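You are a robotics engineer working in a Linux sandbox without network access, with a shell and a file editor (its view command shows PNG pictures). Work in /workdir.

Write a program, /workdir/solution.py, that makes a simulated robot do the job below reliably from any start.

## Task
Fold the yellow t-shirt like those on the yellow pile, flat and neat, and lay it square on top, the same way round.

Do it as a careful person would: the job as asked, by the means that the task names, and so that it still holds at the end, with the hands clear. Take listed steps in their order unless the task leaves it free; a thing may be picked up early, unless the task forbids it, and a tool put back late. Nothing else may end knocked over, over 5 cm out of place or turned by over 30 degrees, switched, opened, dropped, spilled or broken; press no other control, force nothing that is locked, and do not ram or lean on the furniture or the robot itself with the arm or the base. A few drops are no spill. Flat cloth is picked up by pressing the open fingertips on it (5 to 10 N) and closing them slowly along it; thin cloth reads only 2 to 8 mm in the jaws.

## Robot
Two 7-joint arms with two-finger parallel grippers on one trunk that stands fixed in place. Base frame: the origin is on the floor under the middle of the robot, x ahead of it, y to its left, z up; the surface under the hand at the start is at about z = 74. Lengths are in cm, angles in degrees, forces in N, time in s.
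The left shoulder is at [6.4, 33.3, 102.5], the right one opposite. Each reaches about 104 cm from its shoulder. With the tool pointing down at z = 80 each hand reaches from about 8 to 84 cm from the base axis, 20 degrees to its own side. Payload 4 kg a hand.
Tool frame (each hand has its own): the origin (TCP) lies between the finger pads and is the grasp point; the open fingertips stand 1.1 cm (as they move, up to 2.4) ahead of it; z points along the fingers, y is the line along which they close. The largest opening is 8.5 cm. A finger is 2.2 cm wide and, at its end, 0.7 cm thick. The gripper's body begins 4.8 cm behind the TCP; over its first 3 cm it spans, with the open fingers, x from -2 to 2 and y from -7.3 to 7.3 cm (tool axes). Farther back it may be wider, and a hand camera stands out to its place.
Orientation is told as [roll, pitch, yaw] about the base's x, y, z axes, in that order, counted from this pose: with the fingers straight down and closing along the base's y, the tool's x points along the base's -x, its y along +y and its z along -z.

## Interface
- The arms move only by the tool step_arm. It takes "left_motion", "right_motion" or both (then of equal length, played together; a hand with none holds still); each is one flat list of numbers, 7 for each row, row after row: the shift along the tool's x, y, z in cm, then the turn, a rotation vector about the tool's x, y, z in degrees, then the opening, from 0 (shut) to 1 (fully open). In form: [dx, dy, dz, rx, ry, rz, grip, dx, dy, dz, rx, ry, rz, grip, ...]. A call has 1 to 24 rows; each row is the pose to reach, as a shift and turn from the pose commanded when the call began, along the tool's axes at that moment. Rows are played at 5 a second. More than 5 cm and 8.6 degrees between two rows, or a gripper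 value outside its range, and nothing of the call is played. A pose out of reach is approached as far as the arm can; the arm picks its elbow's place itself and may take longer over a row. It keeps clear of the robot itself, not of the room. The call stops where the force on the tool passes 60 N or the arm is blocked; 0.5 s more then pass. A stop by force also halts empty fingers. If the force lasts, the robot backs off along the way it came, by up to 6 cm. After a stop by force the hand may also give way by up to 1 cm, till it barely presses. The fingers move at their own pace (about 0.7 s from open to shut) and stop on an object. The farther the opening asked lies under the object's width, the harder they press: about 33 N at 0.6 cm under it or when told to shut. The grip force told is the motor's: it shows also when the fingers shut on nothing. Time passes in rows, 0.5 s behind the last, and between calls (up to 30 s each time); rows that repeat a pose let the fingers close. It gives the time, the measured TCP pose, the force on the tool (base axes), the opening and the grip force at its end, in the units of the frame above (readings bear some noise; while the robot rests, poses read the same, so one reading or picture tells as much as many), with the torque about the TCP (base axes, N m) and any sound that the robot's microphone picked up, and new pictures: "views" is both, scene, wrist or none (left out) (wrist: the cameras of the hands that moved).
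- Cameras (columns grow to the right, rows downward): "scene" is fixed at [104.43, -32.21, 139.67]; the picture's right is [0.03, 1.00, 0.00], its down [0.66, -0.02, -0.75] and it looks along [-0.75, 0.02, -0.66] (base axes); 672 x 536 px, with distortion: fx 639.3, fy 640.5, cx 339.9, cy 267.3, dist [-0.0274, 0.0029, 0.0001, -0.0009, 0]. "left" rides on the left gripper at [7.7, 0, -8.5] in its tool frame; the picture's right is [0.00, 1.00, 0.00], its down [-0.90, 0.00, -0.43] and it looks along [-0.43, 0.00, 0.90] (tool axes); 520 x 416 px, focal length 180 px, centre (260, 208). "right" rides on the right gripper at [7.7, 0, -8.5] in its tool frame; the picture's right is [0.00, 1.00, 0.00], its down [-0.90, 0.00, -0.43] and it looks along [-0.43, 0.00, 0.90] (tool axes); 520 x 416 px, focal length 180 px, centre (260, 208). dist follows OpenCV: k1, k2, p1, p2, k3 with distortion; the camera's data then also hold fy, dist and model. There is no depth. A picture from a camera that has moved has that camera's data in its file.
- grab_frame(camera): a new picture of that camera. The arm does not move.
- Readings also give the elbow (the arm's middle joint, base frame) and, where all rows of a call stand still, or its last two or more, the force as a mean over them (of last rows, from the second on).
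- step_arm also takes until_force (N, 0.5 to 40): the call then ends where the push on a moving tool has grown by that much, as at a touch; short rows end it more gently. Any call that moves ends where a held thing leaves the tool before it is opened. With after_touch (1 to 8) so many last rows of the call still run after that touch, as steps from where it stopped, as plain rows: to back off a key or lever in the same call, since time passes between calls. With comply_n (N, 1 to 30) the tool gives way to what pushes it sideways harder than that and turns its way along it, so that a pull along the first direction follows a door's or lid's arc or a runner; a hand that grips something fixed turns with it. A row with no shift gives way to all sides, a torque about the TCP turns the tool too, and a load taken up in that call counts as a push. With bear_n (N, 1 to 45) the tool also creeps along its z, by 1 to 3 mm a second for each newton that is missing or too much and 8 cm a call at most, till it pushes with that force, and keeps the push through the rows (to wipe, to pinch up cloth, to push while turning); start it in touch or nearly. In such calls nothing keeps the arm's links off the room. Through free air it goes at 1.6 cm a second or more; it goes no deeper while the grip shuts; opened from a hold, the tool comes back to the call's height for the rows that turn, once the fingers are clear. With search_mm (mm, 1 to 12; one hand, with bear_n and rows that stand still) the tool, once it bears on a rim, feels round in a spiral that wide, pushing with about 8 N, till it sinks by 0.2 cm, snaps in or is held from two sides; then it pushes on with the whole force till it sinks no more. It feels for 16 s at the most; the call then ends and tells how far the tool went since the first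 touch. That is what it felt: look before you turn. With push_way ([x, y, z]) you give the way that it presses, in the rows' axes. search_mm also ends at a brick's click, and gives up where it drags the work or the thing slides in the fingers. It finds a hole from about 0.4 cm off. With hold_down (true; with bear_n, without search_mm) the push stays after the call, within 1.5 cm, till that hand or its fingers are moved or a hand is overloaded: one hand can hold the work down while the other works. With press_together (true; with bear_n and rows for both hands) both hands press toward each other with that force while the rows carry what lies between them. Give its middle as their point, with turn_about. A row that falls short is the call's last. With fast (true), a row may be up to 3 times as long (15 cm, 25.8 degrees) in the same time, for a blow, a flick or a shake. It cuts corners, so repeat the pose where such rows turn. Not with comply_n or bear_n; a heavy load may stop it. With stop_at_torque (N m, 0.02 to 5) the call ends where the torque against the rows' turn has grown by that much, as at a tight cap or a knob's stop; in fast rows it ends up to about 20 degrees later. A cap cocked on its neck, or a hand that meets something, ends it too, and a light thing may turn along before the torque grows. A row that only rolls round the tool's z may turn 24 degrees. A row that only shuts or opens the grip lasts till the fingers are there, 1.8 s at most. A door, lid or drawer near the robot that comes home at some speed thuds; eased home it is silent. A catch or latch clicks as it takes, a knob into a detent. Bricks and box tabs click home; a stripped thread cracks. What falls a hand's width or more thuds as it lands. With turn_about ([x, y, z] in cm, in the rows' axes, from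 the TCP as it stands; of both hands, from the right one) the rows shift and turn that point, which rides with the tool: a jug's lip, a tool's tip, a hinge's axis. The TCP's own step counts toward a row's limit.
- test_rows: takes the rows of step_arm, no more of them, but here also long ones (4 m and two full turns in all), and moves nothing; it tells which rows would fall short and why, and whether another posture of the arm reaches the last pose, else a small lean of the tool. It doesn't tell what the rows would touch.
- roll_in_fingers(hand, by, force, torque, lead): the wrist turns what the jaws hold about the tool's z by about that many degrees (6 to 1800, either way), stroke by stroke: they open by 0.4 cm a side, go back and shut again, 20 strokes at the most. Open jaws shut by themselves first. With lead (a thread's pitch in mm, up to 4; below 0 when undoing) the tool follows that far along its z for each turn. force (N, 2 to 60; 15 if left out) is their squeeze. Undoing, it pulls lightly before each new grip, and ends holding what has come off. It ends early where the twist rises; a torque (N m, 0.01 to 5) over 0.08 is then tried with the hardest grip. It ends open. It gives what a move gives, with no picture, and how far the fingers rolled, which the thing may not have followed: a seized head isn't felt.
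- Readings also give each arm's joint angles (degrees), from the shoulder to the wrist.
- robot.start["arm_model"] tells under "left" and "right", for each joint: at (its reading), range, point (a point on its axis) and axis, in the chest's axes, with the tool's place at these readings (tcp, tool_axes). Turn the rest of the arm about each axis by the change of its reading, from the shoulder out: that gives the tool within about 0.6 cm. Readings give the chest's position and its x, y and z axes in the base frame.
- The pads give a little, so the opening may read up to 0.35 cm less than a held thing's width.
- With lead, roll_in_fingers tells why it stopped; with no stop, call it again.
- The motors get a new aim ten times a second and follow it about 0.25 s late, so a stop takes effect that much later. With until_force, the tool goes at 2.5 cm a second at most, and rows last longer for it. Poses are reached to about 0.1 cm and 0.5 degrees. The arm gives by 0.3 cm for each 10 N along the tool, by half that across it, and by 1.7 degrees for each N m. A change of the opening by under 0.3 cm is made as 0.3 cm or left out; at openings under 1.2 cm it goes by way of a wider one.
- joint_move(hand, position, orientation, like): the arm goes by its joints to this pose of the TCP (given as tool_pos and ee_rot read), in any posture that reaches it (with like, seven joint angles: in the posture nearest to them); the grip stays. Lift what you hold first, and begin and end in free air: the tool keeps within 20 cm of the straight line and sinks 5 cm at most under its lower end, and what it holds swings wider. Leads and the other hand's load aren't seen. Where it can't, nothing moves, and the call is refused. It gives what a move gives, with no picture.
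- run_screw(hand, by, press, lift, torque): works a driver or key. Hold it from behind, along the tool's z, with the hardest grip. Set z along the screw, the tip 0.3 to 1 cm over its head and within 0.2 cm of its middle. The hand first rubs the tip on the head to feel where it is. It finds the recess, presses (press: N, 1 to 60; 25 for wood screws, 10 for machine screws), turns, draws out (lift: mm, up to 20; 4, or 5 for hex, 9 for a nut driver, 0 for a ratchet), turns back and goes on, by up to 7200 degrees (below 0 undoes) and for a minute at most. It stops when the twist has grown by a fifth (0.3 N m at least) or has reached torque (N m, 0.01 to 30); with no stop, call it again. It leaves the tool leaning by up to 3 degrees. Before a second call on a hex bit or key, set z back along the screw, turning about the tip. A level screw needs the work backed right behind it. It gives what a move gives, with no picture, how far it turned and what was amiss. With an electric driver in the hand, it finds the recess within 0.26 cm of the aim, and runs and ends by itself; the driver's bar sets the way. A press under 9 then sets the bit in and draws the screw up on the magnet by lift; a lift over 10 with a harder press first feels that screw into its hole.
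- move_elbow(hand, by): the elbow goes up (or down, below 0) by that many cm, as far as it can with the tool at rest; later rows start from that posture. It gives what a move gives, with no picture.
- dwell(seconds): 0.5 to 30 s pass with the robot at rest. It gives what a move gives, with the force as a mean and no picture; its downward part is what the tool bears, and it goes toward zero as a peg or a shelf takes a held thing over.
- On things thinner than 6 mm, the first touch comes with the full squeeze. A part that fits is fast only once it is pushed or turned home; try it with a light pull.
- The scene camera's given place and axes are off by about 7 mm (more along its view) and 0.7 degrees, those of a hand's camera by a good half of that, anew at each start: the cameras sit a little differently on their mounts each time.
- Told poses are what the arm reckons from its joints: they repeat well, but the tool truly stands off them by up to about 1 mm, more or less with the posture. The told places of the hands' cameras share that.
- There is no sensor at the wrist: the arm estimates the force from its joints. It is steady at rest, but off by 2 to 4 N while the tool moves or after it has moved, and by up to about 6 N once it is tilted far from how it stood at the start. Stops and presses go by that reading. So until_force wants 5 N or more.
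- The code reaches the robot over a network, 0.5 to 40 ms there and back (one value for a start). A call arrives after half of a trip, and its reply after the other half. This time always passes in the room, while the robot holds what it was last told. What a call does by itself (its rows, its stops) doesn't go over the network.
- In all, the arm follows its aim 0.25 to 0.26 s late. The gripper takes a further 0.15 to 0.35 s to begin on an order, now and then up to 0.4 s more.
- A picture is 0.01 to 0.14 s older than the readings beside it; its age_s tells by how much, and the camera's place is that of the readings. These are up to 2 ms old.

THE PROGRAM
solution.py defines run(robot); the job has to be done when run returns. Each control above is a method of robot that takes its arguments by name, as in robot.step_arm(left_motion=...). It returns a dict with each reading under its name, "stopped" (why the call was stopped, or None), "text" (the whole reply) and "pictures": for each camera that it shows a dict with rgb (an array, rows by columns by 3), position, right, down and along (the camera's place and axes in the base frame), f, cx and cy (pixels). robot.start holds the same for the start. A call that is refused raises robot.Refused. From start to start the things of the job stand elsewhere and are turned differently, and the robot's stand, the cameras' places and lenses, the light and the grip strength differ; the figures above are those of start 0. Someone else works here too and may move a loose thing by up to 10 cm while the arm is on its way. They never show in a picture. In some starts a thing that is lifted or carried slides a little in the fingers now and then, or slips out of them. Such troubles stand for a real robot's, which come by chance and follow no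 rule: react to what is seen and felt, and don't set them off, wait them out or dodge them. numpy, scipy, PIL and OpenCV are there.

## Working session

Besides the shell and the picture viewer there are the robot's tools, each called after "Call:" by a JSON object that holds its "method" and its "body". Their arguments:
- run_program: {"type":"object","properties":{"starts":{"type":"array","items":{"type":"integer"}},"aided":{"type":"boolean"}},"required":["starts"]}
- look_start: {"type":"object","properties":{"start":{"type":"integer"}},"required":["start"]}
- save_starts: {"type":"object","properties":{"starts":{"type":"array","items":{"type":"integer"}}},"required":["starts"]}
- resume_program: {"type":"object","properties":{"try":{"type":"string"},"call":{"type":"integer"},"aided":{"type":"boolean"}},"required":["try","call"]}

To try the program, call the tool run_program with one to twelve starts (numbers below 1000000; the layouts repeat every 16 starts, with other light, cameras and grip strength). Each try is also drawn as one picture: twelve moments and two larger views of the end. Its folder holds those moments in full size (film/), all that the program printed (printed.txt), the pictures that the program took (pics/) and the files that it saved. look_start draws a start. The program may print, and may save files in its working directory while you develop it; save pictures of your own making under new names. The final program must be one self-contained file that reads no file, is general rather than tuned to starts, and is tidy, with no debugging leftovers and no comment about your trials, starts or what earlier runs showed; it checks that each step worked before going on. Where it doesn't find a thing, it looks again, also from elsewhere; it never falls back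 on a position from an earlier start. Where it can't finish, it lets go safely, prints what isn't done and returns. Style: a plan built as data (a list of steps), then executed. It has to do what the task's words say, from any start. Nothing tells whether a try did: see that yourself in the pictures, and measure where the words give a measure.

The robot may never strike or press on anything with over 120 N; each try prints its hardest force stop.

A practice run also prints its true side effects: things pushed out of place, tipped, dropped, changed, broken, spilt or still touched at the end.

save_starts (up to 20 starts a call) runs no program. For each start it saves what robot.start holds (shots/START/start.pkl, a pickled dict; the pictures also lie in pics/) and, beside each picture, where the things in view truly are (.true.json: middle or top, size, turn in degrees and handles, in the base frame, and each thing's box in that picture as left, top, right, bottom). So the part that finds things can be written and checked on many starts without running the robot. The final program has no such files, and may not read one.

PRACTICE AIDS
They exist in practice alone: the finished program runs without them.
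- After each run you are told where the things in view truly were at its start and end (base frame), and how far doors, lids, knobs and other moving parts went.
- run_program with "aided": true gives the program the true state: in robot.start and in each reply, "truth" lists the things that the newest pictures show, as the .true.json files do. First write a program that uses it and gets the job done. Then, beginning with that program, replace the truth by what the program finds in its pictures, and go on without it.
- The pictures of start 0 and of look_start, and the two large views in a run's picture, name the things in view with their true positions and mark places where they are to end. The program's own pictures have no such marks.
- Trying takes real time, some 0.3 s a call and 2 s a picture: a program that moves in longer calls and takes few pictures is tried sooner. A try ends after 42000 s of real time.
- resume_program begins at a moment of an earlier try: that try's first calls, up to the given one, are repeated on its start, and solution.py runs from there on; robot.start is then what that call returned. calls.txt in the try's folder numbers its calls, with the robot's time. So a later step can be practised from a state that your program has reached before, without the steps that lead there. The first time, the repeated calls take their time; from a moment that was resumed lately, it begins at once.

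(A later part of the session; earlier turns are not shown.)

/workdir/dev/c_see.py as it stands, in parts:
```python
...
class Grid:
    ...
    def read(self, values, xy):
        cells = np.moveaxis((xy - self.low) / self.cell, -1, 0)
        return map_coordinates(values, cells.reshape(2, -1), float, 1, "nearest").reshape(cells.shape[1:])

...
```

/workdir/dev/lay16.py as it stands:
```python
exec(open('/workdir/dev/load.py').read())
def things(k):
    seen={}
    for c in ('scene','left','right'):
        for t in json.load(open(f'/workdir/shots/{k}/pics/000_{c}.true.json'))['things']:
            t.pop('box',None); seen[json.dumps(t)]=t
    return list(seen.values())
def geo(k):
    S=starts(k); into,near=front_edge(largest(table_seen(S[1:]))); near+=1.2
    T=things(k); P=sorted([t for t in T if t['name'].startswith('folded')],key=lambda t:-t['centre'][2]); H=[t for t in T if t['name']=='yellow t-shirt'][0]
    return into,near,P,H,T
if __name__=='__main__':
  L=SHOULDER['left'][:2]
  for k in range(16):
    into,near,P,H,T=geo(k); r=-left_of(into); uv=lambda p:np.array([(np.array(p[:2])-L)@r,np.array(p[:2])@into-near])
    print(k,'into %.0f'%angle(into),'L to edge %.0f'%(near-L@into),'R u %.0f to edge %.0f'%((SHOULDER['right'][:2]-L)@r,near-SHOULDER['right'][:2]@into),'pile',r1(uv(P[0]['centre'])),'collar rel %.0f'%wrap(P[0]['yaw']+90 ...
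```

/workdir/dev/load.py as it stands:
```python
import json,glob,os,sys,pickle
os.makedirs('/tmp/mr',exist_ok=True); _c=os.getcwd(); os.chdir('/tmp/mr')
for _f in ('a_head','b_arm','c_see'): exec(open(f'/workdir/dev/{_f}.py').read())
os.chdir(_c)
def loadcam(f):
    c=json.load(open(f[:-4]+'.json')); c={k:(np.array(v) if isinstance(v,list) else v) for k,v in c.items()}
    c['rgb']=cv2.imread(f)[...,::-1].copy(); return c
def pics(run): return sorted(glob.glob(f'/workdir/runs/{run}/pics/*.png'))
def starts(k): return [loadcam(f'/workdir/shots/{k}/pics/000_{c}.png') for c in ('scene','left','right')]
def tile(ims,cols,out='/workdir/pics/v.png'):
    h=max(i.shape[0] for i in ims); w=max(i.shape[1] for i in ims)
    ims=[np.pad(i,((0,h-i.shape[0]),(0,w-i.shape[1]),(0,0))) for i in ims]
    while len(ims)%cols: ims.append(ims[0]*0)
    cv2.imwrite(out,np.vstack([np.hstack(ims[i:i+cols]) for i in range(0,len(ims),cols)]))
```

```bash
cd /workdir && cat runs/005_start5/log.txt | cut -c1-260; cat runs/005_start5/calls.txt | cut -c1-150 | head -80; cat runs/005_start5/printed.txt; ls runs/005_start5 runs/005_start5/pics
```

```text
start 5 w 4.0 second 18 15 grip 2
[1] survey t=3.1 
    l: [70.6, -12.3, 106.8] head -35 lean 32 F[0.2, -0.7, -0.3] w8.51 q[51, 50, 55, 40, -49, 71, 17] 
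    r: [52.4, -53.5, 115.8] head -23 lean 12 F[1.8, 0.2, -2.4] w8.51 q[-58, 30, -70, 60, 34, 95, -22]
   tip [71.8, -39.4] 0.28930816 neck [70.9, -44.1, 74.1]
   pinch right at [70.6, -40.7] head -7 lean 0 stop True dz -0.06 F -0.5 0.3 6.0 more 0.40 width 0.29
[9] tip t=11.4 
    l: [70.6, -12.3, 106.8] head -35 lean 32 F[1.1, 0.7, 0.3] w8.51 q[51, 50, 54, 41, -49, 71, 18] 
    r: [70.8, -40.9, 74.4] head -7 lean 0 F[0.0, -2.3, 6.0] w0.29 q[-24, 71, -51, 54, 50, 72, -24]
   tail plan [62.5, -30.0] -82.50000000000001 0.8632771480694822
[11] tail laid t=19.9 
    l: [56.4, -23.1, 91.4] head -48 lean 18 F[0.0, 0.1, -1.4] w8.51 q[64, 58, 49, 46, -46, 71, 18] 
    r: [68.6, -75.6, 84.0] head -34 lean 9 F[-0.4, -1.0, -1.0] w0.29 q[-41, 72, -46, 23, 44, 82, -9]
   truth {'own_corners': [[66.1, -37.0, 74.3], [62.1, -39.6, 77.0], [65.6, -57.5, 78.7], [75.4, -52.3, 75.1]], 'neck': [69.1, -74.4, 82.9], 'lies_open': 0.36, 'top_z': 85.2, 'corners': [[64.1, -73.9, 82.4], [69.4, -76.3, 84.7], [66.1, -37.0, 74.3], [54.1, -46.
   pinch left at [65.8, -39.3] head -51 lean 44 stop True dz -0.09 F -0.7 -0.1 5.1 more 0.55 width 0.38
[17] tail t=34.5 
    l: [65.8, -39.5, 75.0] head -50 lean 44 F[-1.0, 0.0, 5.1] w0.38 q[60, 82, 43, 32, -61, 32, 23] 
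    r: [68.5, -75.6, 84.0] head -34 lean 9 F[0.0, -1.6, -0.1] w0.29 q[-41, 72, -46, 23, 44, 82, -9]
   span 38.31478886138405
   place cost 4.4 turn 0 A [57.5, -25.0] e -86
   place cost 0.8 turn 22 A [67.5, -15.0] e -63
[19] laid t=42.1 
    l: [67.5, -15.0, 75.6] head -28 lean 14 F[0.4, 1.0, 1.1] w0.38 q[51, 75, 51, 36, -50, 68, 5] 
    r: [84.8, -49.3, 75.6] head -11 lean 18 F[0.8, 0.2, -1.5] w0.29 q[-21, 77, -45, 33, 49, 62, -14]
[21] look t=46.8 
    l: [67.5, -15.0, 75.6] head -28 lean 14 F[1.5, 0.0, -1.0] w0.38 q[51, 75, 51, 35, -50, 68, 5] 
    r: [55.9, -38.2, 103.9] head -6 lean 13 F[1.7, -2.1, 0.7] w8.48 q[-46, 30, -66, 84, 34, 73, -28]
   truth {'own_corners': [[65.8, -13.9, 75.7], [46.1, -34.2, 74.3], [64.6, -42.4, 76.6], [61.1, -43.7, 74.1]], 'neck': [84.9, -50.7, 74.5], 'lies_open': 0.52, 'top_z': 77.2, 'corners': [[62.3, -51.1, 75.2], [86.0, -49.7, 76.3], [67.4, -13.9, 74.8], [46.1, -34.
   corner [45.9, -33.8] far 28.619267985048115 held 0 2.0248456731316606 off truth 0.457337864483134
   pinch right at [47.9, -33.8] head -1 lean 0 stop True dz -0.07 F -0.3 1.9 8.2 more 0.32 width 0.19
[26] hem t=53.9 
    l: [67.5, -15.0, 75.6] head -28 lean 14 F[1.7, 0.7, -2.0] w0.38 q[51, 75, 51, 36, -50, 68, 5] 
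    r: [48.1, -33.7, 74.3] head -1 lean 1 F[1.3, -0.2, 8.2] w0.19 q[-32, 51, -47, 110, 52, 45, -46]
   place cost 3.2 turn 90 A [42.5, -45.0] e -46
   place cost 17.5 turn 112 A [45.0, -52.5] e -24
[28] laid t=63.8 
    l: [42.5, -44.9, 75.6] head -60 lean 30 F[3.4, 1.3, 0.6] w0.35 q[78, 76, 46, 40, -54, 46, 14] 
    r: [61.7, -65.0, 74.7] head 90 lean 0 F[-1.1, 2.0, -1.6] w0.19 q[-50, 72, -57, 56, 56, 75, 93]
   TIGHT 30 4.0
[30] look t=69.2 
    l: [48.5, -24.6, 96.0] head -65 lean 20 F[-0.8, 0.7, -0.4] w8.48 q[70, 50, 48, 56, -46, 70, 36] 
    r: [58.6, -39.4, 111.8] head -7 lean 12 F[2.5, -1.5, 0.5] w8.51 q[1, 20, 12, 66, -4, 82, 3]
   truth {'own_corners': [[37.7, -46.3, 74.2], [58.3, -69.4, 74.2], [83.8, -48.3, 74.1], [55.7, -19.4, 71.6]], 'neck': [78.0, -28.3, 74.2], 'lies_open': 0.95, 'top_z': 76.3, 'corners': [[37.6, -47.4, 74.6], [58.3, -69.4, 74.2], [87.0, -48.2, 74.5], [57.7, -19.
   flat: hem 30.951090449287893 len 42.109411062136694 area 1470.4375 face 1.0
   pinch left at [68.9, -24.2] head -2 lean 36 stop True dz -0.22 F 0.2 1.2 6.3 more 0.51 width 0.38
   pinch right at [41.8, -50.9] head 44 lean 0 stop True dz -0.11 F -1.0 2.3 10.7 more 0.26 width 0.45
[36] first side t=80.8 
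    l: [67.9, -25.4, 74.9] head -2 lean 37 F[0.1, -1.7, 6.3] w0.38 q[67, 87, 79, 30, -56, 58, -43] 
    r: [42.0, -50.9, 74.4] head 45 lean 0 F[1.2, 0.1, 10.7] w0.45 q[-40, 40, -18, 114, 24, 29, 49]
   place cost 8.3 turn 45 A [60.0, -22.5] e -90
[38] laid t=89.2 
    l: [60.0, -22.3, 75.7] head 14 lean 26 F[1.9, -1.1, 1.5] w0.38 q[69, 84, 78, 30, -55, 75, -57] 
    r: [59.6, -58.8, 75.2] head 89 lean 0 F[0.3, -0.5, -1.0] w0.38 q[-39, 58, -28, 71, 28, 58, 97]
[40] look t=94.6 
    l: [58.9, -1.1, 96.0] head -46 lean 20 F[-0.1, 0.1, -0.7] w8.51 q[41, 33, 19, 78, -21, 53, 30] 
    r: [65.5, -39.8, 105.8] head -6 lean 12 F[1.1, -0.9, -2.1] w8.51 q[13, 34, 40, 61, -24, 81, 15]
   truth {'own_corners': [[61.7, -59.6, 74.2], [82.6, -60.6, 74.2], [90.2, -27.9, 74.1], [66.5, -25.8, 74.1]], 'neck': [67.6, -17.5, 74.2], 'lies_open': 0.82, 'top_z': 76.6, 'corners': [[56.8, -60.3, 75.9], [82.6, -60.6, 74.2], [89.1, -24.7, 74.9], [55.8, -21.
   fold edge [ 0.03914835 -4.60851648]
   pinch left at [73.5, -17.5] head -77 lean 34 stop True dz -0.32 F -1.6 2.3 4.3 more 0.34 width 0.19
   pinch right at [74.8, -58.8] head -85 lean 10 stop True dz -0.19 F -1.1 0.8 8.2 more 0.37 width 0.38
[46] second side t=106.7 
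    l: [73.5, -18.0, 74.8] head -77 lean 34 F[-0.6, 0.1, 4.3] w0.19 q[27, 78, -2, 29, -30, 53, 64] 
    r: [74.9, -58.8, 74.5] head -85 lean 10 F[-2.0, -1.1, 8.2] w0.38 q[-4, 78, 59, 32, -49, 78, -55]
[47] laid t=111.2 
    l: [73.0, -18.0, 75.5] head -72 lean 30 F[0.7, 0.2, 0.2] w0.19 q[30, 77, 2, 28, -26, 56, 54] 
    r: [74.3, -58.7, 75.2] head -86 lean 10 F[0.9, -0.5, -0.5] w0.35 q[-5, 77, 58, 32, -48, 79, -56]
[49] look t=116.3 
    l: [68.8, 2.9, 95.9] head -37 lean 20 F[1.8, 0.0, -0.9] w8.48 q[32, 42, 18, 62, -21, 59, 25] 
    r: [56.7, -37.8, 101.8] head -5 lean 12 F[1.3, -1.4, -0.9] w8.51 q[9, 19, 21, 87, -8, 64, 8]
   truth {'own_corners': [[62.0, -59.7, 74.2], [69.0, -60.9, 74.2], [68.7, -28.9, 74.1], [66.6, -26.5, 74.5]], 'neck': [68.3, -17.7, 74.2], 'lies_open': 0.53, 'top_z': 76.8, 'corners': [[57.6, -60.6, 74.2], [76.0, -60.0, 75.5], [73.5, -16.7, 75.0], [55.4, -21.
   strip length 42.75 widths [19.0, 18.8, 18.8, 18.5, 18.5, 19.0]
   TIGHT 52 0.8
   TIGHT 53 2.4
   pinch left at [59.0, -40.1] head -29 lean 40 stop False dz -0.54 F 0.9 3.9 7.1 more 0.41 width 0.61
   pinch right at [73.7, -39.6] head -1 lean 0 stop False dz -0.42 F -1.7 3.7 5.1 more 0.15 width 0.58
[55] half t=128.4 
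    l: [60.3, -40.2, 75.0] head -29 lean 41 F[0.9, 0.5, 7.1] w0.61 q[68, 83, 40, 26, -19, 40, -34] 
    r: [73.8, -39.7, 74.5] head -1 lean 0 F[0.6, -1.1, 5.1] w0.58 q[-1, 67, 15, 44, -15, 70, 11]
   place cost 6.1 turn -45 A [52.5, -47.5] e -43
[56] laid t=134.3 
    l: [52.3, -47.4, 76.1] head -70 lean 42 F[0.7, 0.2, -0.6] w0.35 q[57, 78, 3, 30, -21, 31, 26] 
    r: [62.2, -56.6, 75.2] head -48 lean 12 F[0.5, -2.4, 1.2] w0.51 q[-19, 66, 19, 47, -22, 80, -13]
[58] look t=139.0 
    l: [56.6, -26.6, 96.2] head -60 lean 20 F[1.5, -0.1, 0.1] w8.51 q[50, 58, 9, 27, -13, 76, 15] 
    r: [56.8, -43.3, 95.8] head -11 lean 12 F[1.5, -1.0, -1.0] w8.51 q[0, 23, 16, 92, -8, 54, 7]
   truth {'own_corners': [[60.9, -37.8, 74.8], [73.2, -44.9, 74.2], [64.7, -42.9, 74.1], [61.5, -37.5, 74.8]], 'neck': [71.5, -39.3, 74.2], 'lies_open': 0.32, 'top_z': 77.8, 'corners': [[49.1, -48.4, 74.9], [60.8, -59.1, 75.4], [76.0, -41.9, 75.0], [56.8, -31.
   package 22.0 24.0 area 487.125
   pinch right at [54.7, -51.7] head -41 lean 0 stop False dz -0.79 F 0.5 -1.6 6.5 more 0.50 width 0.7
[64] package t=146.6 
    l: [56.6, -26.6, 96.2] head -60 lean 20 F[1.2, 0.7, 0.1] w8.51 q[50, 58, 9, 27, -13, 76, 15] 
    r: [54.9, -51.6, 74.6] head -41 lean 0 F[2.1, 1.0, 6.5] w0.7 q[-10, 48, 18, 91, -20, 44, -4]
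[69] on pile t=154.5 
    l: [56.6, -26.6, 96.2] head -60 lean 20 F[1.1, -0.7, 1.2] w8.51 q[50, 58, 9, 27, -13, 76, 15] 
    r: [32.0, -65.6, 82.1] head -105 lean 0 F[2.4, 0.0, -0.5] w0.64 q[-27, 33, 35, 110, -26, 45, -29]
[71] look t=158.0 
    l: [56.6, -26.6, 96.2] head -60 lean 20 F[-1.2, -0.4, 0.4] w8.51 q[50, 58, 9, 27, -13, 76, 15] 
    r: [35.8, -62.9, 97.9] head -45 lean 12 F[1.0, -2.1, 0.1] w8.51 q[-31, 9, 16, 106, -4, 53, 4]
   truth {'own_corners': [[43.8, -67.0, 81.2], [47.0, -73.6, 80.5], [44.9, -65.8, 82.2], [46.4, -64.5, 81.4]], 'neck': [48.5, -71.8, 81.5], 'lies_open': 0.26, 'top_z': 85.5, 'corners': [[28.3, -73.6, 80.9], [48.2, -77.5, 81.8], [48.3, -58.7, 79.8], [30.7, -57.
   pile {'name': 'folded yellow t-shirt', 'centre': [41.3, -68.4, 79.2], 'size': [18.9, 22.9, 2.1], 'yaw': -108.0, 'tilt': 0, 'foot_top_z': [78.2, 80.2]}
1 3.1 s step_arm
2 3.1 s grab_frame
3 3.1 s grab_frame
4 4.5 s step_arm
5 4.6 s grab_frame
6 6.0 s step_arm
7 6.9 s step_arm
8 9.1 s step_arm
9 11.4 s step_arm
10 16.8 s step_arm
11 19.9 s step_arm
12 19.9 s grab_frame
13 19.9 s grab_frame
14 21.2 s step_arm
15 22.1 s step_arm
16 23.7 s step_arm
17 34.5 s step_arm
18 40.0 s step_arm
19 42.1 s step_arm
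20 44.8 s step_arm
21 46.8 s step_arm
22 46.8 s grab_frame
23 47.9 s step_arm
24 49.5 s step_arm
25 51.1 s step_arm
26 53.9 s step_arm
27 59.7 s step_arm
28 63.8 s step_arm
29 66.7 s step_arm
30 69.2 s step_arm
31 69.2 s grab_frame
32 69.2 s grab_frame
33 71.5 s step_arm
34 72.6 s step_arm
35 74.3 s step_arm
36 80.8 s step_arm
37 86.5 s step_arm
38 89.2 s step_arm
39 91.2 s step_arm
40 94.6 s step_arm
41 94.6 s grab_frame
42 94.7 s grab_frame
43 97.5 s step_arm
44 98.5 s step_arm
45 100.2 s step_arm
46 106.7 s step_arm
47 111.2 s step_arm
48 114.1 s step_arm
49 116.3 s step_arm
50 116.3 s grab_frame
51 116.3 s grab_frame
52 118.8 s step_arm
53 120.5 s step_arm
54 121.9 s step_arm
55 128.4 s step_arm
56 134.3 s step_arm
57 136.6 s step_arm
58 139.0 s step_arm
59 139.0 s grab_frame
60 139.0 s grab_frame
61 140.4 s step_arm
62 141.3 s step_arm
63 143.1 s step_arm
64 146.6 s step_arm
65 150.9 s step_arm
66 150.9 s grab_frame
67 150.9 s grab_frame
68 150.9 s grab_frame
69 154.5 s step_arm
70 156.4 s step_arm
71 158.0 s step_arm
72 158.0 s grab_frame
runs/005_start5:
calls.txt
film
film.png
log.txt
map.png
pics
printed.txt
solution.py

runs/005_start5/pics:
000_left.json
000_left.png
000_right.json
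000_right.png
000_scene.json
000_scene.png
002_left.json
002_left.png
003_right.json
003_right.png
005_right.json
005_right.png
015_left.json
015_left.png
016_right.json
016_right.png
029_right.json
029_right.png
041_right.json
041_right.png
042_left.json
042_left.png
055_right.json
055_right.png
056_left.json
056_left.png
067_right.json
067_right.png
068_left.json
068_left.png
079_right.json
079_right.png
080_left.json
080_left.png
087_left.json
087_left.png
088_scene.json
088_scene.png
089_right.json
089_right.png
093_right.json
093_right.png
```

View /workdir/runs/005_start5/film.png

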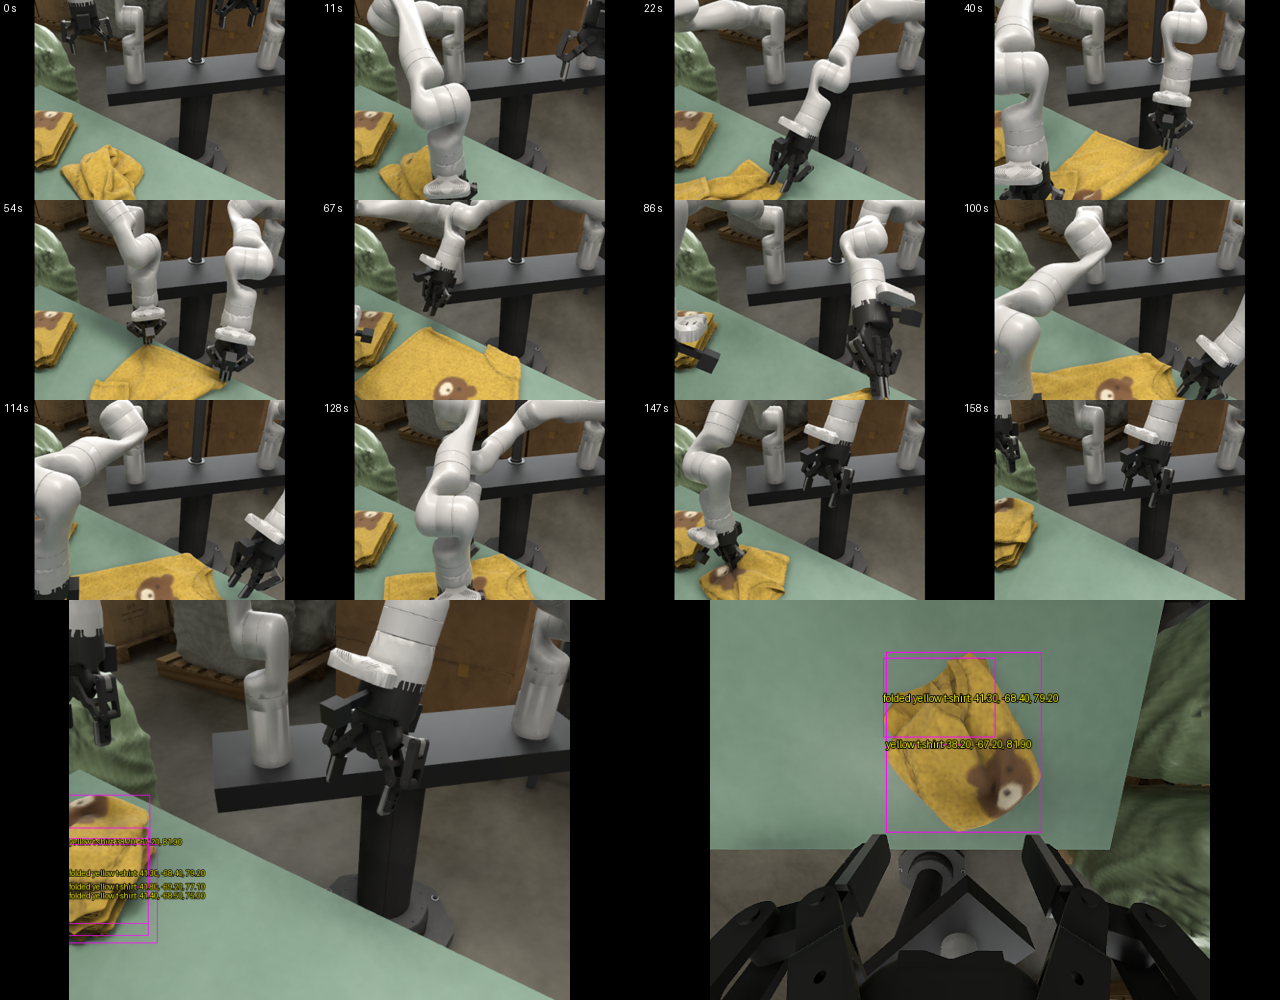

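```bash
cd /workdir && python3 dev/lay16.py | cut -c1-230; cat dev/ortho.py
```

```text
0 into -45 L to edge 70 R u 47 to edge 23 pile [36.7, 19.5] collar rel -18 heap [6.9, 22.8] [([0.7, 0.8], 1.0), ([-0.1, 0.4], -2.0)]
1 into -44 L to edge 70 R u 47 to edge 23 pile [49.5, 30.0] collar rel -10 heap [6.8, 21.6] [([0.4, 0.4], -1.0)]
2 into -44 L to edge 71 R u 47 to edge 24 pile [47.2, 26.4] collar rel -34 heap [9.2, 13.5] [([0.4, 0.5], 1.0), ([-0.4, 0.3], -2.0)]
3 into -44 L to edge 70 R u 47 to edge 23 pile [43.3, 34.5] collar rel -6 heap [13.8, 23.8] [([0.7, 1.0], 1.0), ([0.4, 0.4], -2.0)]
4 into -46 L to edge 74 R u 46 to edge 27 pile [51.9, 34.1] collar rel 8 heap [13.6, 24.0] [([-0.5, 1.2], 1.0), ([-0.9, 0.6], -2.0)]
5 into -46 L to edge 74 R u 46 to edge 26 pile [46.1, 23.3] collar rel 28 heap [18.5, 22.1] [([0.2, 0.9], 1.0), ([-0.0, 0.1], -1.0)]
6 into -44 L to edge 69 R u 48 to edge 23 pile [35.6, 28.5] collar rel 10 heap [11.2, 21.8] [([-0.5, 1.2], 1.0), ([-0.9, 0.5], -2.0)]
7 into -44 L to edge 75 R u 47 to edge 29 pile [49.0, 23.1] collar rel -18 heap [11.1, 19.6] [([0.9, 0.8], 1.0), ([-0.1, 0.4], -1.0)]
8 into 0 L to edge 45 R u 66 to edge 45 pile [55.5, 19.2] collar rel -2 heap [13.2, 14.0] [([0.2, 1.1], 1.0), ([-0.1, 0.4], -2.0)]
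9 into -46 L to edge 74 R u 46 to edge 27 pile [57.3, 33.9] collar rel 2 heap [11.6, 23.3] [([0.1, 1.2], 1.0), ([-0.3, 0.4], -2.0)]
10 into -0 L to edge 45 R u 66 to edge 44 pile [81.1, 17.6] collar rel -14 heap [39.1, 12.9] [([0.9, 0.8], 1.0), ([0.1, 0.3], -1.0)]
11 into -45 L to edge 69 R u 47 to edge 22 pile [46.0, 28.3] collar rel -29 heap [2.3, 14.6] [([0.3, 0.6], 1.0), ([-0.5, 0.2], -1.0)]
12 into -44 L to edge 74 R u 47 to edge 28 pile [43.8, 30.1] collar rel -6 heap [11.5, 18.5] [([0.6, 1.0], 1.0), ([0.2, 0.4], -2.0)]
13 into -45 L to edge 69 R u 47 to edge 22 pile [44.8, 33.4] collar rel 4 heap [10.8, 24.2] [([-0.3, 1.3], 1.0), ([-0.6, 0.6], -1.0)]
14 into -45 L to edge 75 R u 47 to edge 28 pile [60.5, 22.3] collar rel 28 heap [21.6, 19.7] [([0.1, 0.9], 2.0), ([-0.1, 0.2], -1.0)]
15 into -44 L to edge 69 R u 47 to edge 23 pile [19.6, 34.0] collar rel -32 heap [-11.3, 16.3] [([0.4, 0.5], 1.0), ([-0.4, 0.3], -2.0)]
import json,glob,os,sys
os.makedirs('/tmp/mr',exist_ok=True); _c=os.getcwd(); os.chdir('/tmp/mr')
exec(open('/workdir/dev/base.py').read()); exec(open('/workdir/dev/see.py').read()); os.chdir(_c)
def loadcam(f):
    c=json.load(open(f[:-4]+'.json')); c={k:(np.array(v) if isinstance(v,list) else v) for k,v in c.items()}
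    c['rgb']=cv2.imread(f)[...,::-1].copy(); return c
def table_of(run): return Table(*front_edge([loadcam(f'/workdir/runs/{run}/pics/000_{c}.png') for c in('left','right','scene')]))
def ortho(cam,T,u0,u1,v0,v1,z=.4,S=8,grid=10):
    U,V=np.meshgrid(np.arange(u0,u1,1/S),np.arange(v1,v0,-1/S)); im=sample(cam,T.at(U,V,z))[...,::-1].copy()
    for u in range(int(np.ceil(u0/grid))*grid,int(u1),grid):
        for v in range(int(np.ceil(v0/grid))*grid,int(v1),grid): cv2.circle(im,(int((u-u0)*S),int((v1-v)*S)),1,(0,0,255),-1)
        cv2.putText(im,str(u),(int((u-u0)*S),10),0,.35,(0,0,255),1)
    for v in range(int(np.ceil(v0/grid))*grid,int(v1),grid): cv2.putText(im,str(v),(0,int((v1-v)*S)),0,.35,(0,0,255),1)
    return im
def pics(run): return sorted(glob.glob(f'/workdir/runs/{run}/pics/*.png'))
```

```bash
cd /workdir && for k in 0 6 9 15; do echo == $k; grep -v "truth\|File\|^    [a-zA-Z]*[ .(]" runs/005_start$k/log.txt | tail -12 | cut -c1-240; done; grep -h STOP runs/00[345]*/log.txt | cut -c1-220; python3 - <<'E'
import pickle
s=pickle.load(open('/workdir/shots/3/start.pkl','rb'))
print([k for k in s]); 
for k in range(16):
    s=pickle.load(open(f'/workdir/shots/{k}/start.pkl','rb')); print(k,{c:(round(p['f'],1),'dist' in p,p['rgb'].shape) for c,p in s['pictures'].items()}, s['chest position'])
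E
```

```text
== 0
    r: [48.6, -27.4, 74.4] head 8 lean 1 F[0.7, 0.4, 8.7] w0.23 q[-10, 44, -27, 109, 34, 35, -30]
   place cost 3.5 turn 90 A [45.0, -35.0] e -47
   place cost 13.9 turn 75 A [47.5, -27.5] e -62
   STOP 27 stopped in row 22 (left hand): the held thing left the tool; the commanded pose is now the measured one
[27] laid t=59.5 
    l: [82.5, -0.3, 120.0] head -37 lean 47 F[-0.6, 0.3, -0.3] w0.0 q[28, 46, 31, 26, -35, 66, 28] 
    r: [101.7, -21.2, 119.2] head 101 lean 67 F[-0.3, 0.8, -1.2] w0.23 q[0, 59, -42, 22, 49, 37, 78]
Traceback (most recent call last):
RuntimeError: stopped

== 6
    r: [66.3, -38.1, 75.5] head -5 lean 0 F[-1.0, 1.0, 11.9] w0.7 q[-14, 57, -20, 69, 20, 57, -12]
   place cost 5.0 turn 82 A [77.5, -2.5] e -43
   place cost 17.4 turn 75 A [80.0, -2.5] e -50
   STOP 26 stopped in row 5 (right hand): the held thing left the tool; the commanded pose is now the measured one
[26] laid t=55.8 
    l: [70.0, -26.2, 90.3] head -10 lean 38 F[-2.6, 0.8, -0.8] w0.23 q[63, 73, 69, 27, -47, 62, -32] 
    r: [63.0, -47.4, 89.8] head -1 lean 8 F[-1.1, -2.4, 0.8] w0.0 q[-29, 40, -25, 76, 16, 59, 2]
Traceback (most recent call last):
RuntimeError: stopped

== 9
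   place cost 8.0 turn 105 A [72.5, -12.5] e -40
   place cost 24.5 turn 68 A [85.0, -22.5] e -77
   TIGHT 26 1.7
   STOP 26 stopped in row 24 (right hand): the arm was blocked; the commanded pose is now the measured one
[26] laid t=59.0 
    l: [45.1, -47.9, 117.0] head 10 lean 65 F[3.3, -9.8, 1.2] w0.23 q[91, 64, 82, 27, -36, 53, -101] 
    r: [61.0, -62.8, 116.1] head 42 lean 40 F[-9.2, 9.2, 0.9] w0.36 q[-52, 45, -13, 30, 148, -101, -103]
Traceback (most recent call last):
RuntimeError: stopped

== 15
   TIGHT 7 3.4
   pinch right at [78.0, -6.6] head 20 lean 40 stop True dz 0.10 F 0.4 1.1 6.9 more 0.53 width 0.17
[9] tip t=13.9 
    l: [69.2, -8.7, 106.8] head -34 lean 30 F[-0.7, -2.8, 1.3] w8.51 q[50, 45, 47, 47, -40, 68, 18] 
    r: [78.2, -6.7, 75.1] head 20 lean 41 F[2.5, -2.0, 6.9] w0.17 q[5, 62, -28, 83, 106, 18, -90]
   tail plan [75.0, -10.0] -75.00000000000003 0.49227950924593766
   TIGHT 10 -2.1
Traceback (most recent call last):
Refused: row 1 steps farther than a row can; nothing moved

STOP stopped in row 8 (right hand): the force on the tool changed by as much as was asked; the commanded pose now l
STOP stopped in row 6 (left hand): the force on the tool changed by as much as was asked; the commanded pose now li
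STOP stopped in row 6 (right hand): the force on the tool changed by as much as was asked; the commanded pose now l
STOP stopped in row 8 (right hand): the force on the tool changed by as much as was asked; the commanded pose now l
STOP stopped in row 5 (left hand): the force on the tool changed by as much as was asked; the commanded pose now li
STOP stopped in row 6 (right hand): the force on the tool changed by as much as was asked; the commanded pose now l
STOP stopped in row 8 (right hand): the force on the tool changed by as much as was asked; the commanded pose now l
STOP stopped in row 5 (left hand): the force on the tool changed by as much as was asked; the commanded pose now li
STOP stopped in row 4 (right hand): the force on the tool changed by as much as was asked; the commanded pose now l
STOP stopped in row 8 (right hand): the force on the tool changed by as much as was asked; the commanded pose now l
STOP stopped in row 5 (left hand): the force on the tool changed by as much as was asked; the commanded pose now li
STOP stopped in row 5 (right hand): the force on the tool changed by as much as was asked; the commanded pose now l
STOP stopped in row 6 (right hand): the force on the tool changed by as much as was asked; the commanded pose now l
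STOP stopped in row 5 (left hand): the force on the tool changed by as much as was asked; the commanded pose now li
STOP stopped in row 5 (right hand): the force on the tool changed by as much as was asked; the commanded pose now l
STOP stopped in row 8 (right hand): the force on the tool changed by as much as was asked; the commanded pose now l
STOP stopped in row 6 (left hand): the force on the tool changed by as much as was asked; the commanded pose now li
STOP stopped in row 4 (right hand): the force on the tool changed by as much as was asked; the commanded pose now l
STOP stopped in row 7 (right hand): the force on the tool changed by as much as was asked; the commanded pose now l
STOP stopped in row 6 (left hand): the force on the tool changed by as much as was asked; the commanded pose now li
STOP stopped in row 5 (right hand): the force on the tool changed by as much as was asked; the commanded pose now l
STOP stopped in row 8 (right hand): the force on the tool changed by as much as was asked; the commanded pose now l
STOP stopped in row 6 (left hand): the force on the tool passed its limit at 265 N (the readings are from after the
STOP stopped in row 3 (left hand): the force on the tool changed by as much as was asked; the commanded pose now li
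STOP stopped in row 2 (right hand): the force on the tool passed its limit at 64 N (the readings are from after the
STOP stopped in row 3 (right hand): the held thing left the tool; the commanded pose is now the measured one
STOP stopped in row 8 (right hand): the force on the tool changed by as much as was asked; the commanded pose now l
STOP stopped in row 6 (left hand): the force on the tool changed by as much as was asked; the commanded pose now li
STOP stopped in row 5 (right hand): the force on the tool changed by as much as was asked; the commanded pose now l
STOP stopped in row 8 (right hand): the force on the tool changed by as much as was asked; the commanded pose now l
STOP stopped in row 5 (left hand): the force on the tool changed by as much as was asked; the commanded pose now li
STOP stopped in row 4 (right hand): the force on the tool changed by as much as was asked; the commanded pose now l
STOP stopped in row 7 (right hand): the force on the tool changed by as much as was asked; the commanded pose now l
STOP stopped in row 5 (left hand): the force on the tool changed by as much as was asked; the commanded pose now li
STOP stopped in row 5 (right hand): the force on the tool changed by as much as was asked; the commanded pose now l
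STOP stopped in row 8 (right hand): the force on the tool changed by as much as was asked; the commanded pose now l
STOP stopped in row 6 (left hand): the force on the tool changed by as much as was asked; the commanded pose now li
STOP stopped in row 5 (right hand): the force on the tool changed by as much as was asked; the commanded pose now l
   STOP 27 stopped in row 22 (left hand): the held thing left the tool; the commanded pose is now the measured one
   STOP 10 stopped in row 5 (right hand): the held thing left the tool; the commanded pose is now the measured one
   STOP 26 stopped in row 5 (right hand): the held thing left the tool; the commanded pose is now the measured one
   STOP 10 stopped in row 4 (right hand): the held thing left the tool; the commanded pose is now the measured one
   STOP 26 stopped in row 24 (right hand): the arm was blocked; the commanded pose is now the measured one
['stopped', 'text', 'clock', 'left_tool_pos', 'left_ee_rot', 'left_force', 'left_torque', 'left_width', 'left_grasp_force', 'left_joint angles', 'left_elbow', 'right_tool_pos', 'right_ee_rot', 'right_force', 'right_torque', 'right_width', 'right_grasp_force', 'right_joint angles', 'right_elbow', 'chest position', 'chest axes', 'pictures', 'arm_model']
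0 {'scene': (639.3, True, (536, 672, 3)), 'right': (180.5, False, (416, 520, 3)), 'left': (180.5, False, (416, 520, 3))} [-0.01, -0.01, 102.46]
1 {'scene': (698.7, True, (536, 672, 3)), 'right': (180.5, False, (416, 520, 3)), 'left': (180.5, False, (416, 520, 3))} [-0.02, 0.0, 102.48]
2 {'scene': (633.2, True, (536, 672, 3)), 'right': (180.5, False, (416, 520, 3)), 'left': (180.5, False, (416, 520, 3))} [-0.02, -0.01, 102.47]
3 {'scene': (656.0, True, (536, 672, 3)), 'right': (180.5, False, (416, 520, 3)), 'left': (180.5, False, (416, 520, 3))} [-0.02, -0.01, 102.48]
4 {'scene': (627.9, True, (536, 672, 3)), 'right': (180.5, False, (416, 520, 3)), 'left': (180.5, False, (416, 520, 3))} [-0.01, 0.0, 102.49]
5 {'scene': (677.5, True, (536, 672, 3)), 'right': (180.5, False, (416, 520, 3)), 'left': (180.5, False, (416, 520, 3))} [-0.0, -0.01, 102.49]
6 {'scene': (698.7, True, (536, 672, 3)), 'right': (180.5, False, (416, 520, 3)), 'left': (180.5, False, (416, 520, 3))} [0.01, -0.01, 102.49]
7 {'scene': (686.4, True, (536, 672, 3)), 'right': (180.5, False, (416, 520, 3)), 'left': (180.5, False, (416, 520, 3))} [0.01, -0.0, 102.49]
8 {'scene': (698.7, True, (536, 672, 3)), 'right': (180.5, False, (416, 520, 3)), 'left': (180.5, False, (416, 520, 3))} [-0.01, 0.01, 102.48]
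9 {'scene': (685.8, True, (536, 672, 3)), 'right': (180.5, False, (416, 520, 3)), 'left': (180.5, False, (416, 520, 3))} [0.0, -0.0, 102.46]
10 {'scene': (698.7, True, (536, 672, 3)), 'right': (180.5, False, (416, 520, 3)), 'left': (180.5, False, (416, 520, 3))} [0.01, -0.0, 102.48]
11 {'scene': (698.7, True, (536, 672, 3)), 'right': (180.5, False, (416, 520, 3)), 'left': (180.5, False, (416, 520, 3))} [-0.0, -0.01, 102.5]
12 {'scene': (698.7, True, (536, 672, 3)), 'right': (180.5, False, (416, 520, 3)), 'left': (180.5, False, (416, 520, 3))} [0.01, -0.01, 102.48]
13 {'scene': (605.0, True, (536, 672, 3)), 'right': (180.5, False, (416, 520, 3)), 'left': (180.5, False, (416, 520, 3))} [0.01, 0.01, 102.49]
14 {'scene': (698.7, True, (536, 672, 3)), 'right': (180.5, False, (416, 520, 3)), 'left': (180.5, False, (416, 520, 3))} [0.0, 0.0, 102.48]
15 {'scene': (656.2, True, (536, 672, 3)), 'right': (180.5, False, (416, 520, 3)), 'left': (180.5, False, (416, 520, 3))} [-0.01, 0.01, 102.49]
```

```bash
cd /workdir && python3 - <<'E'
exec(open('dev/load.py').read())
ims=[]
for k in (0,1,2,3,4,5,6,8,9,10,13,15):
    f=[p for p in pics(f'005_start{k}') if '003_right' in p][0]
    im=cv2.imread(f)[:300]; cv2.putText(im,str(k),(5,20),0,.7,(0,0,255),2); ims.append(im)
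tile(ims,3)
E
```

```text
(no output)
```

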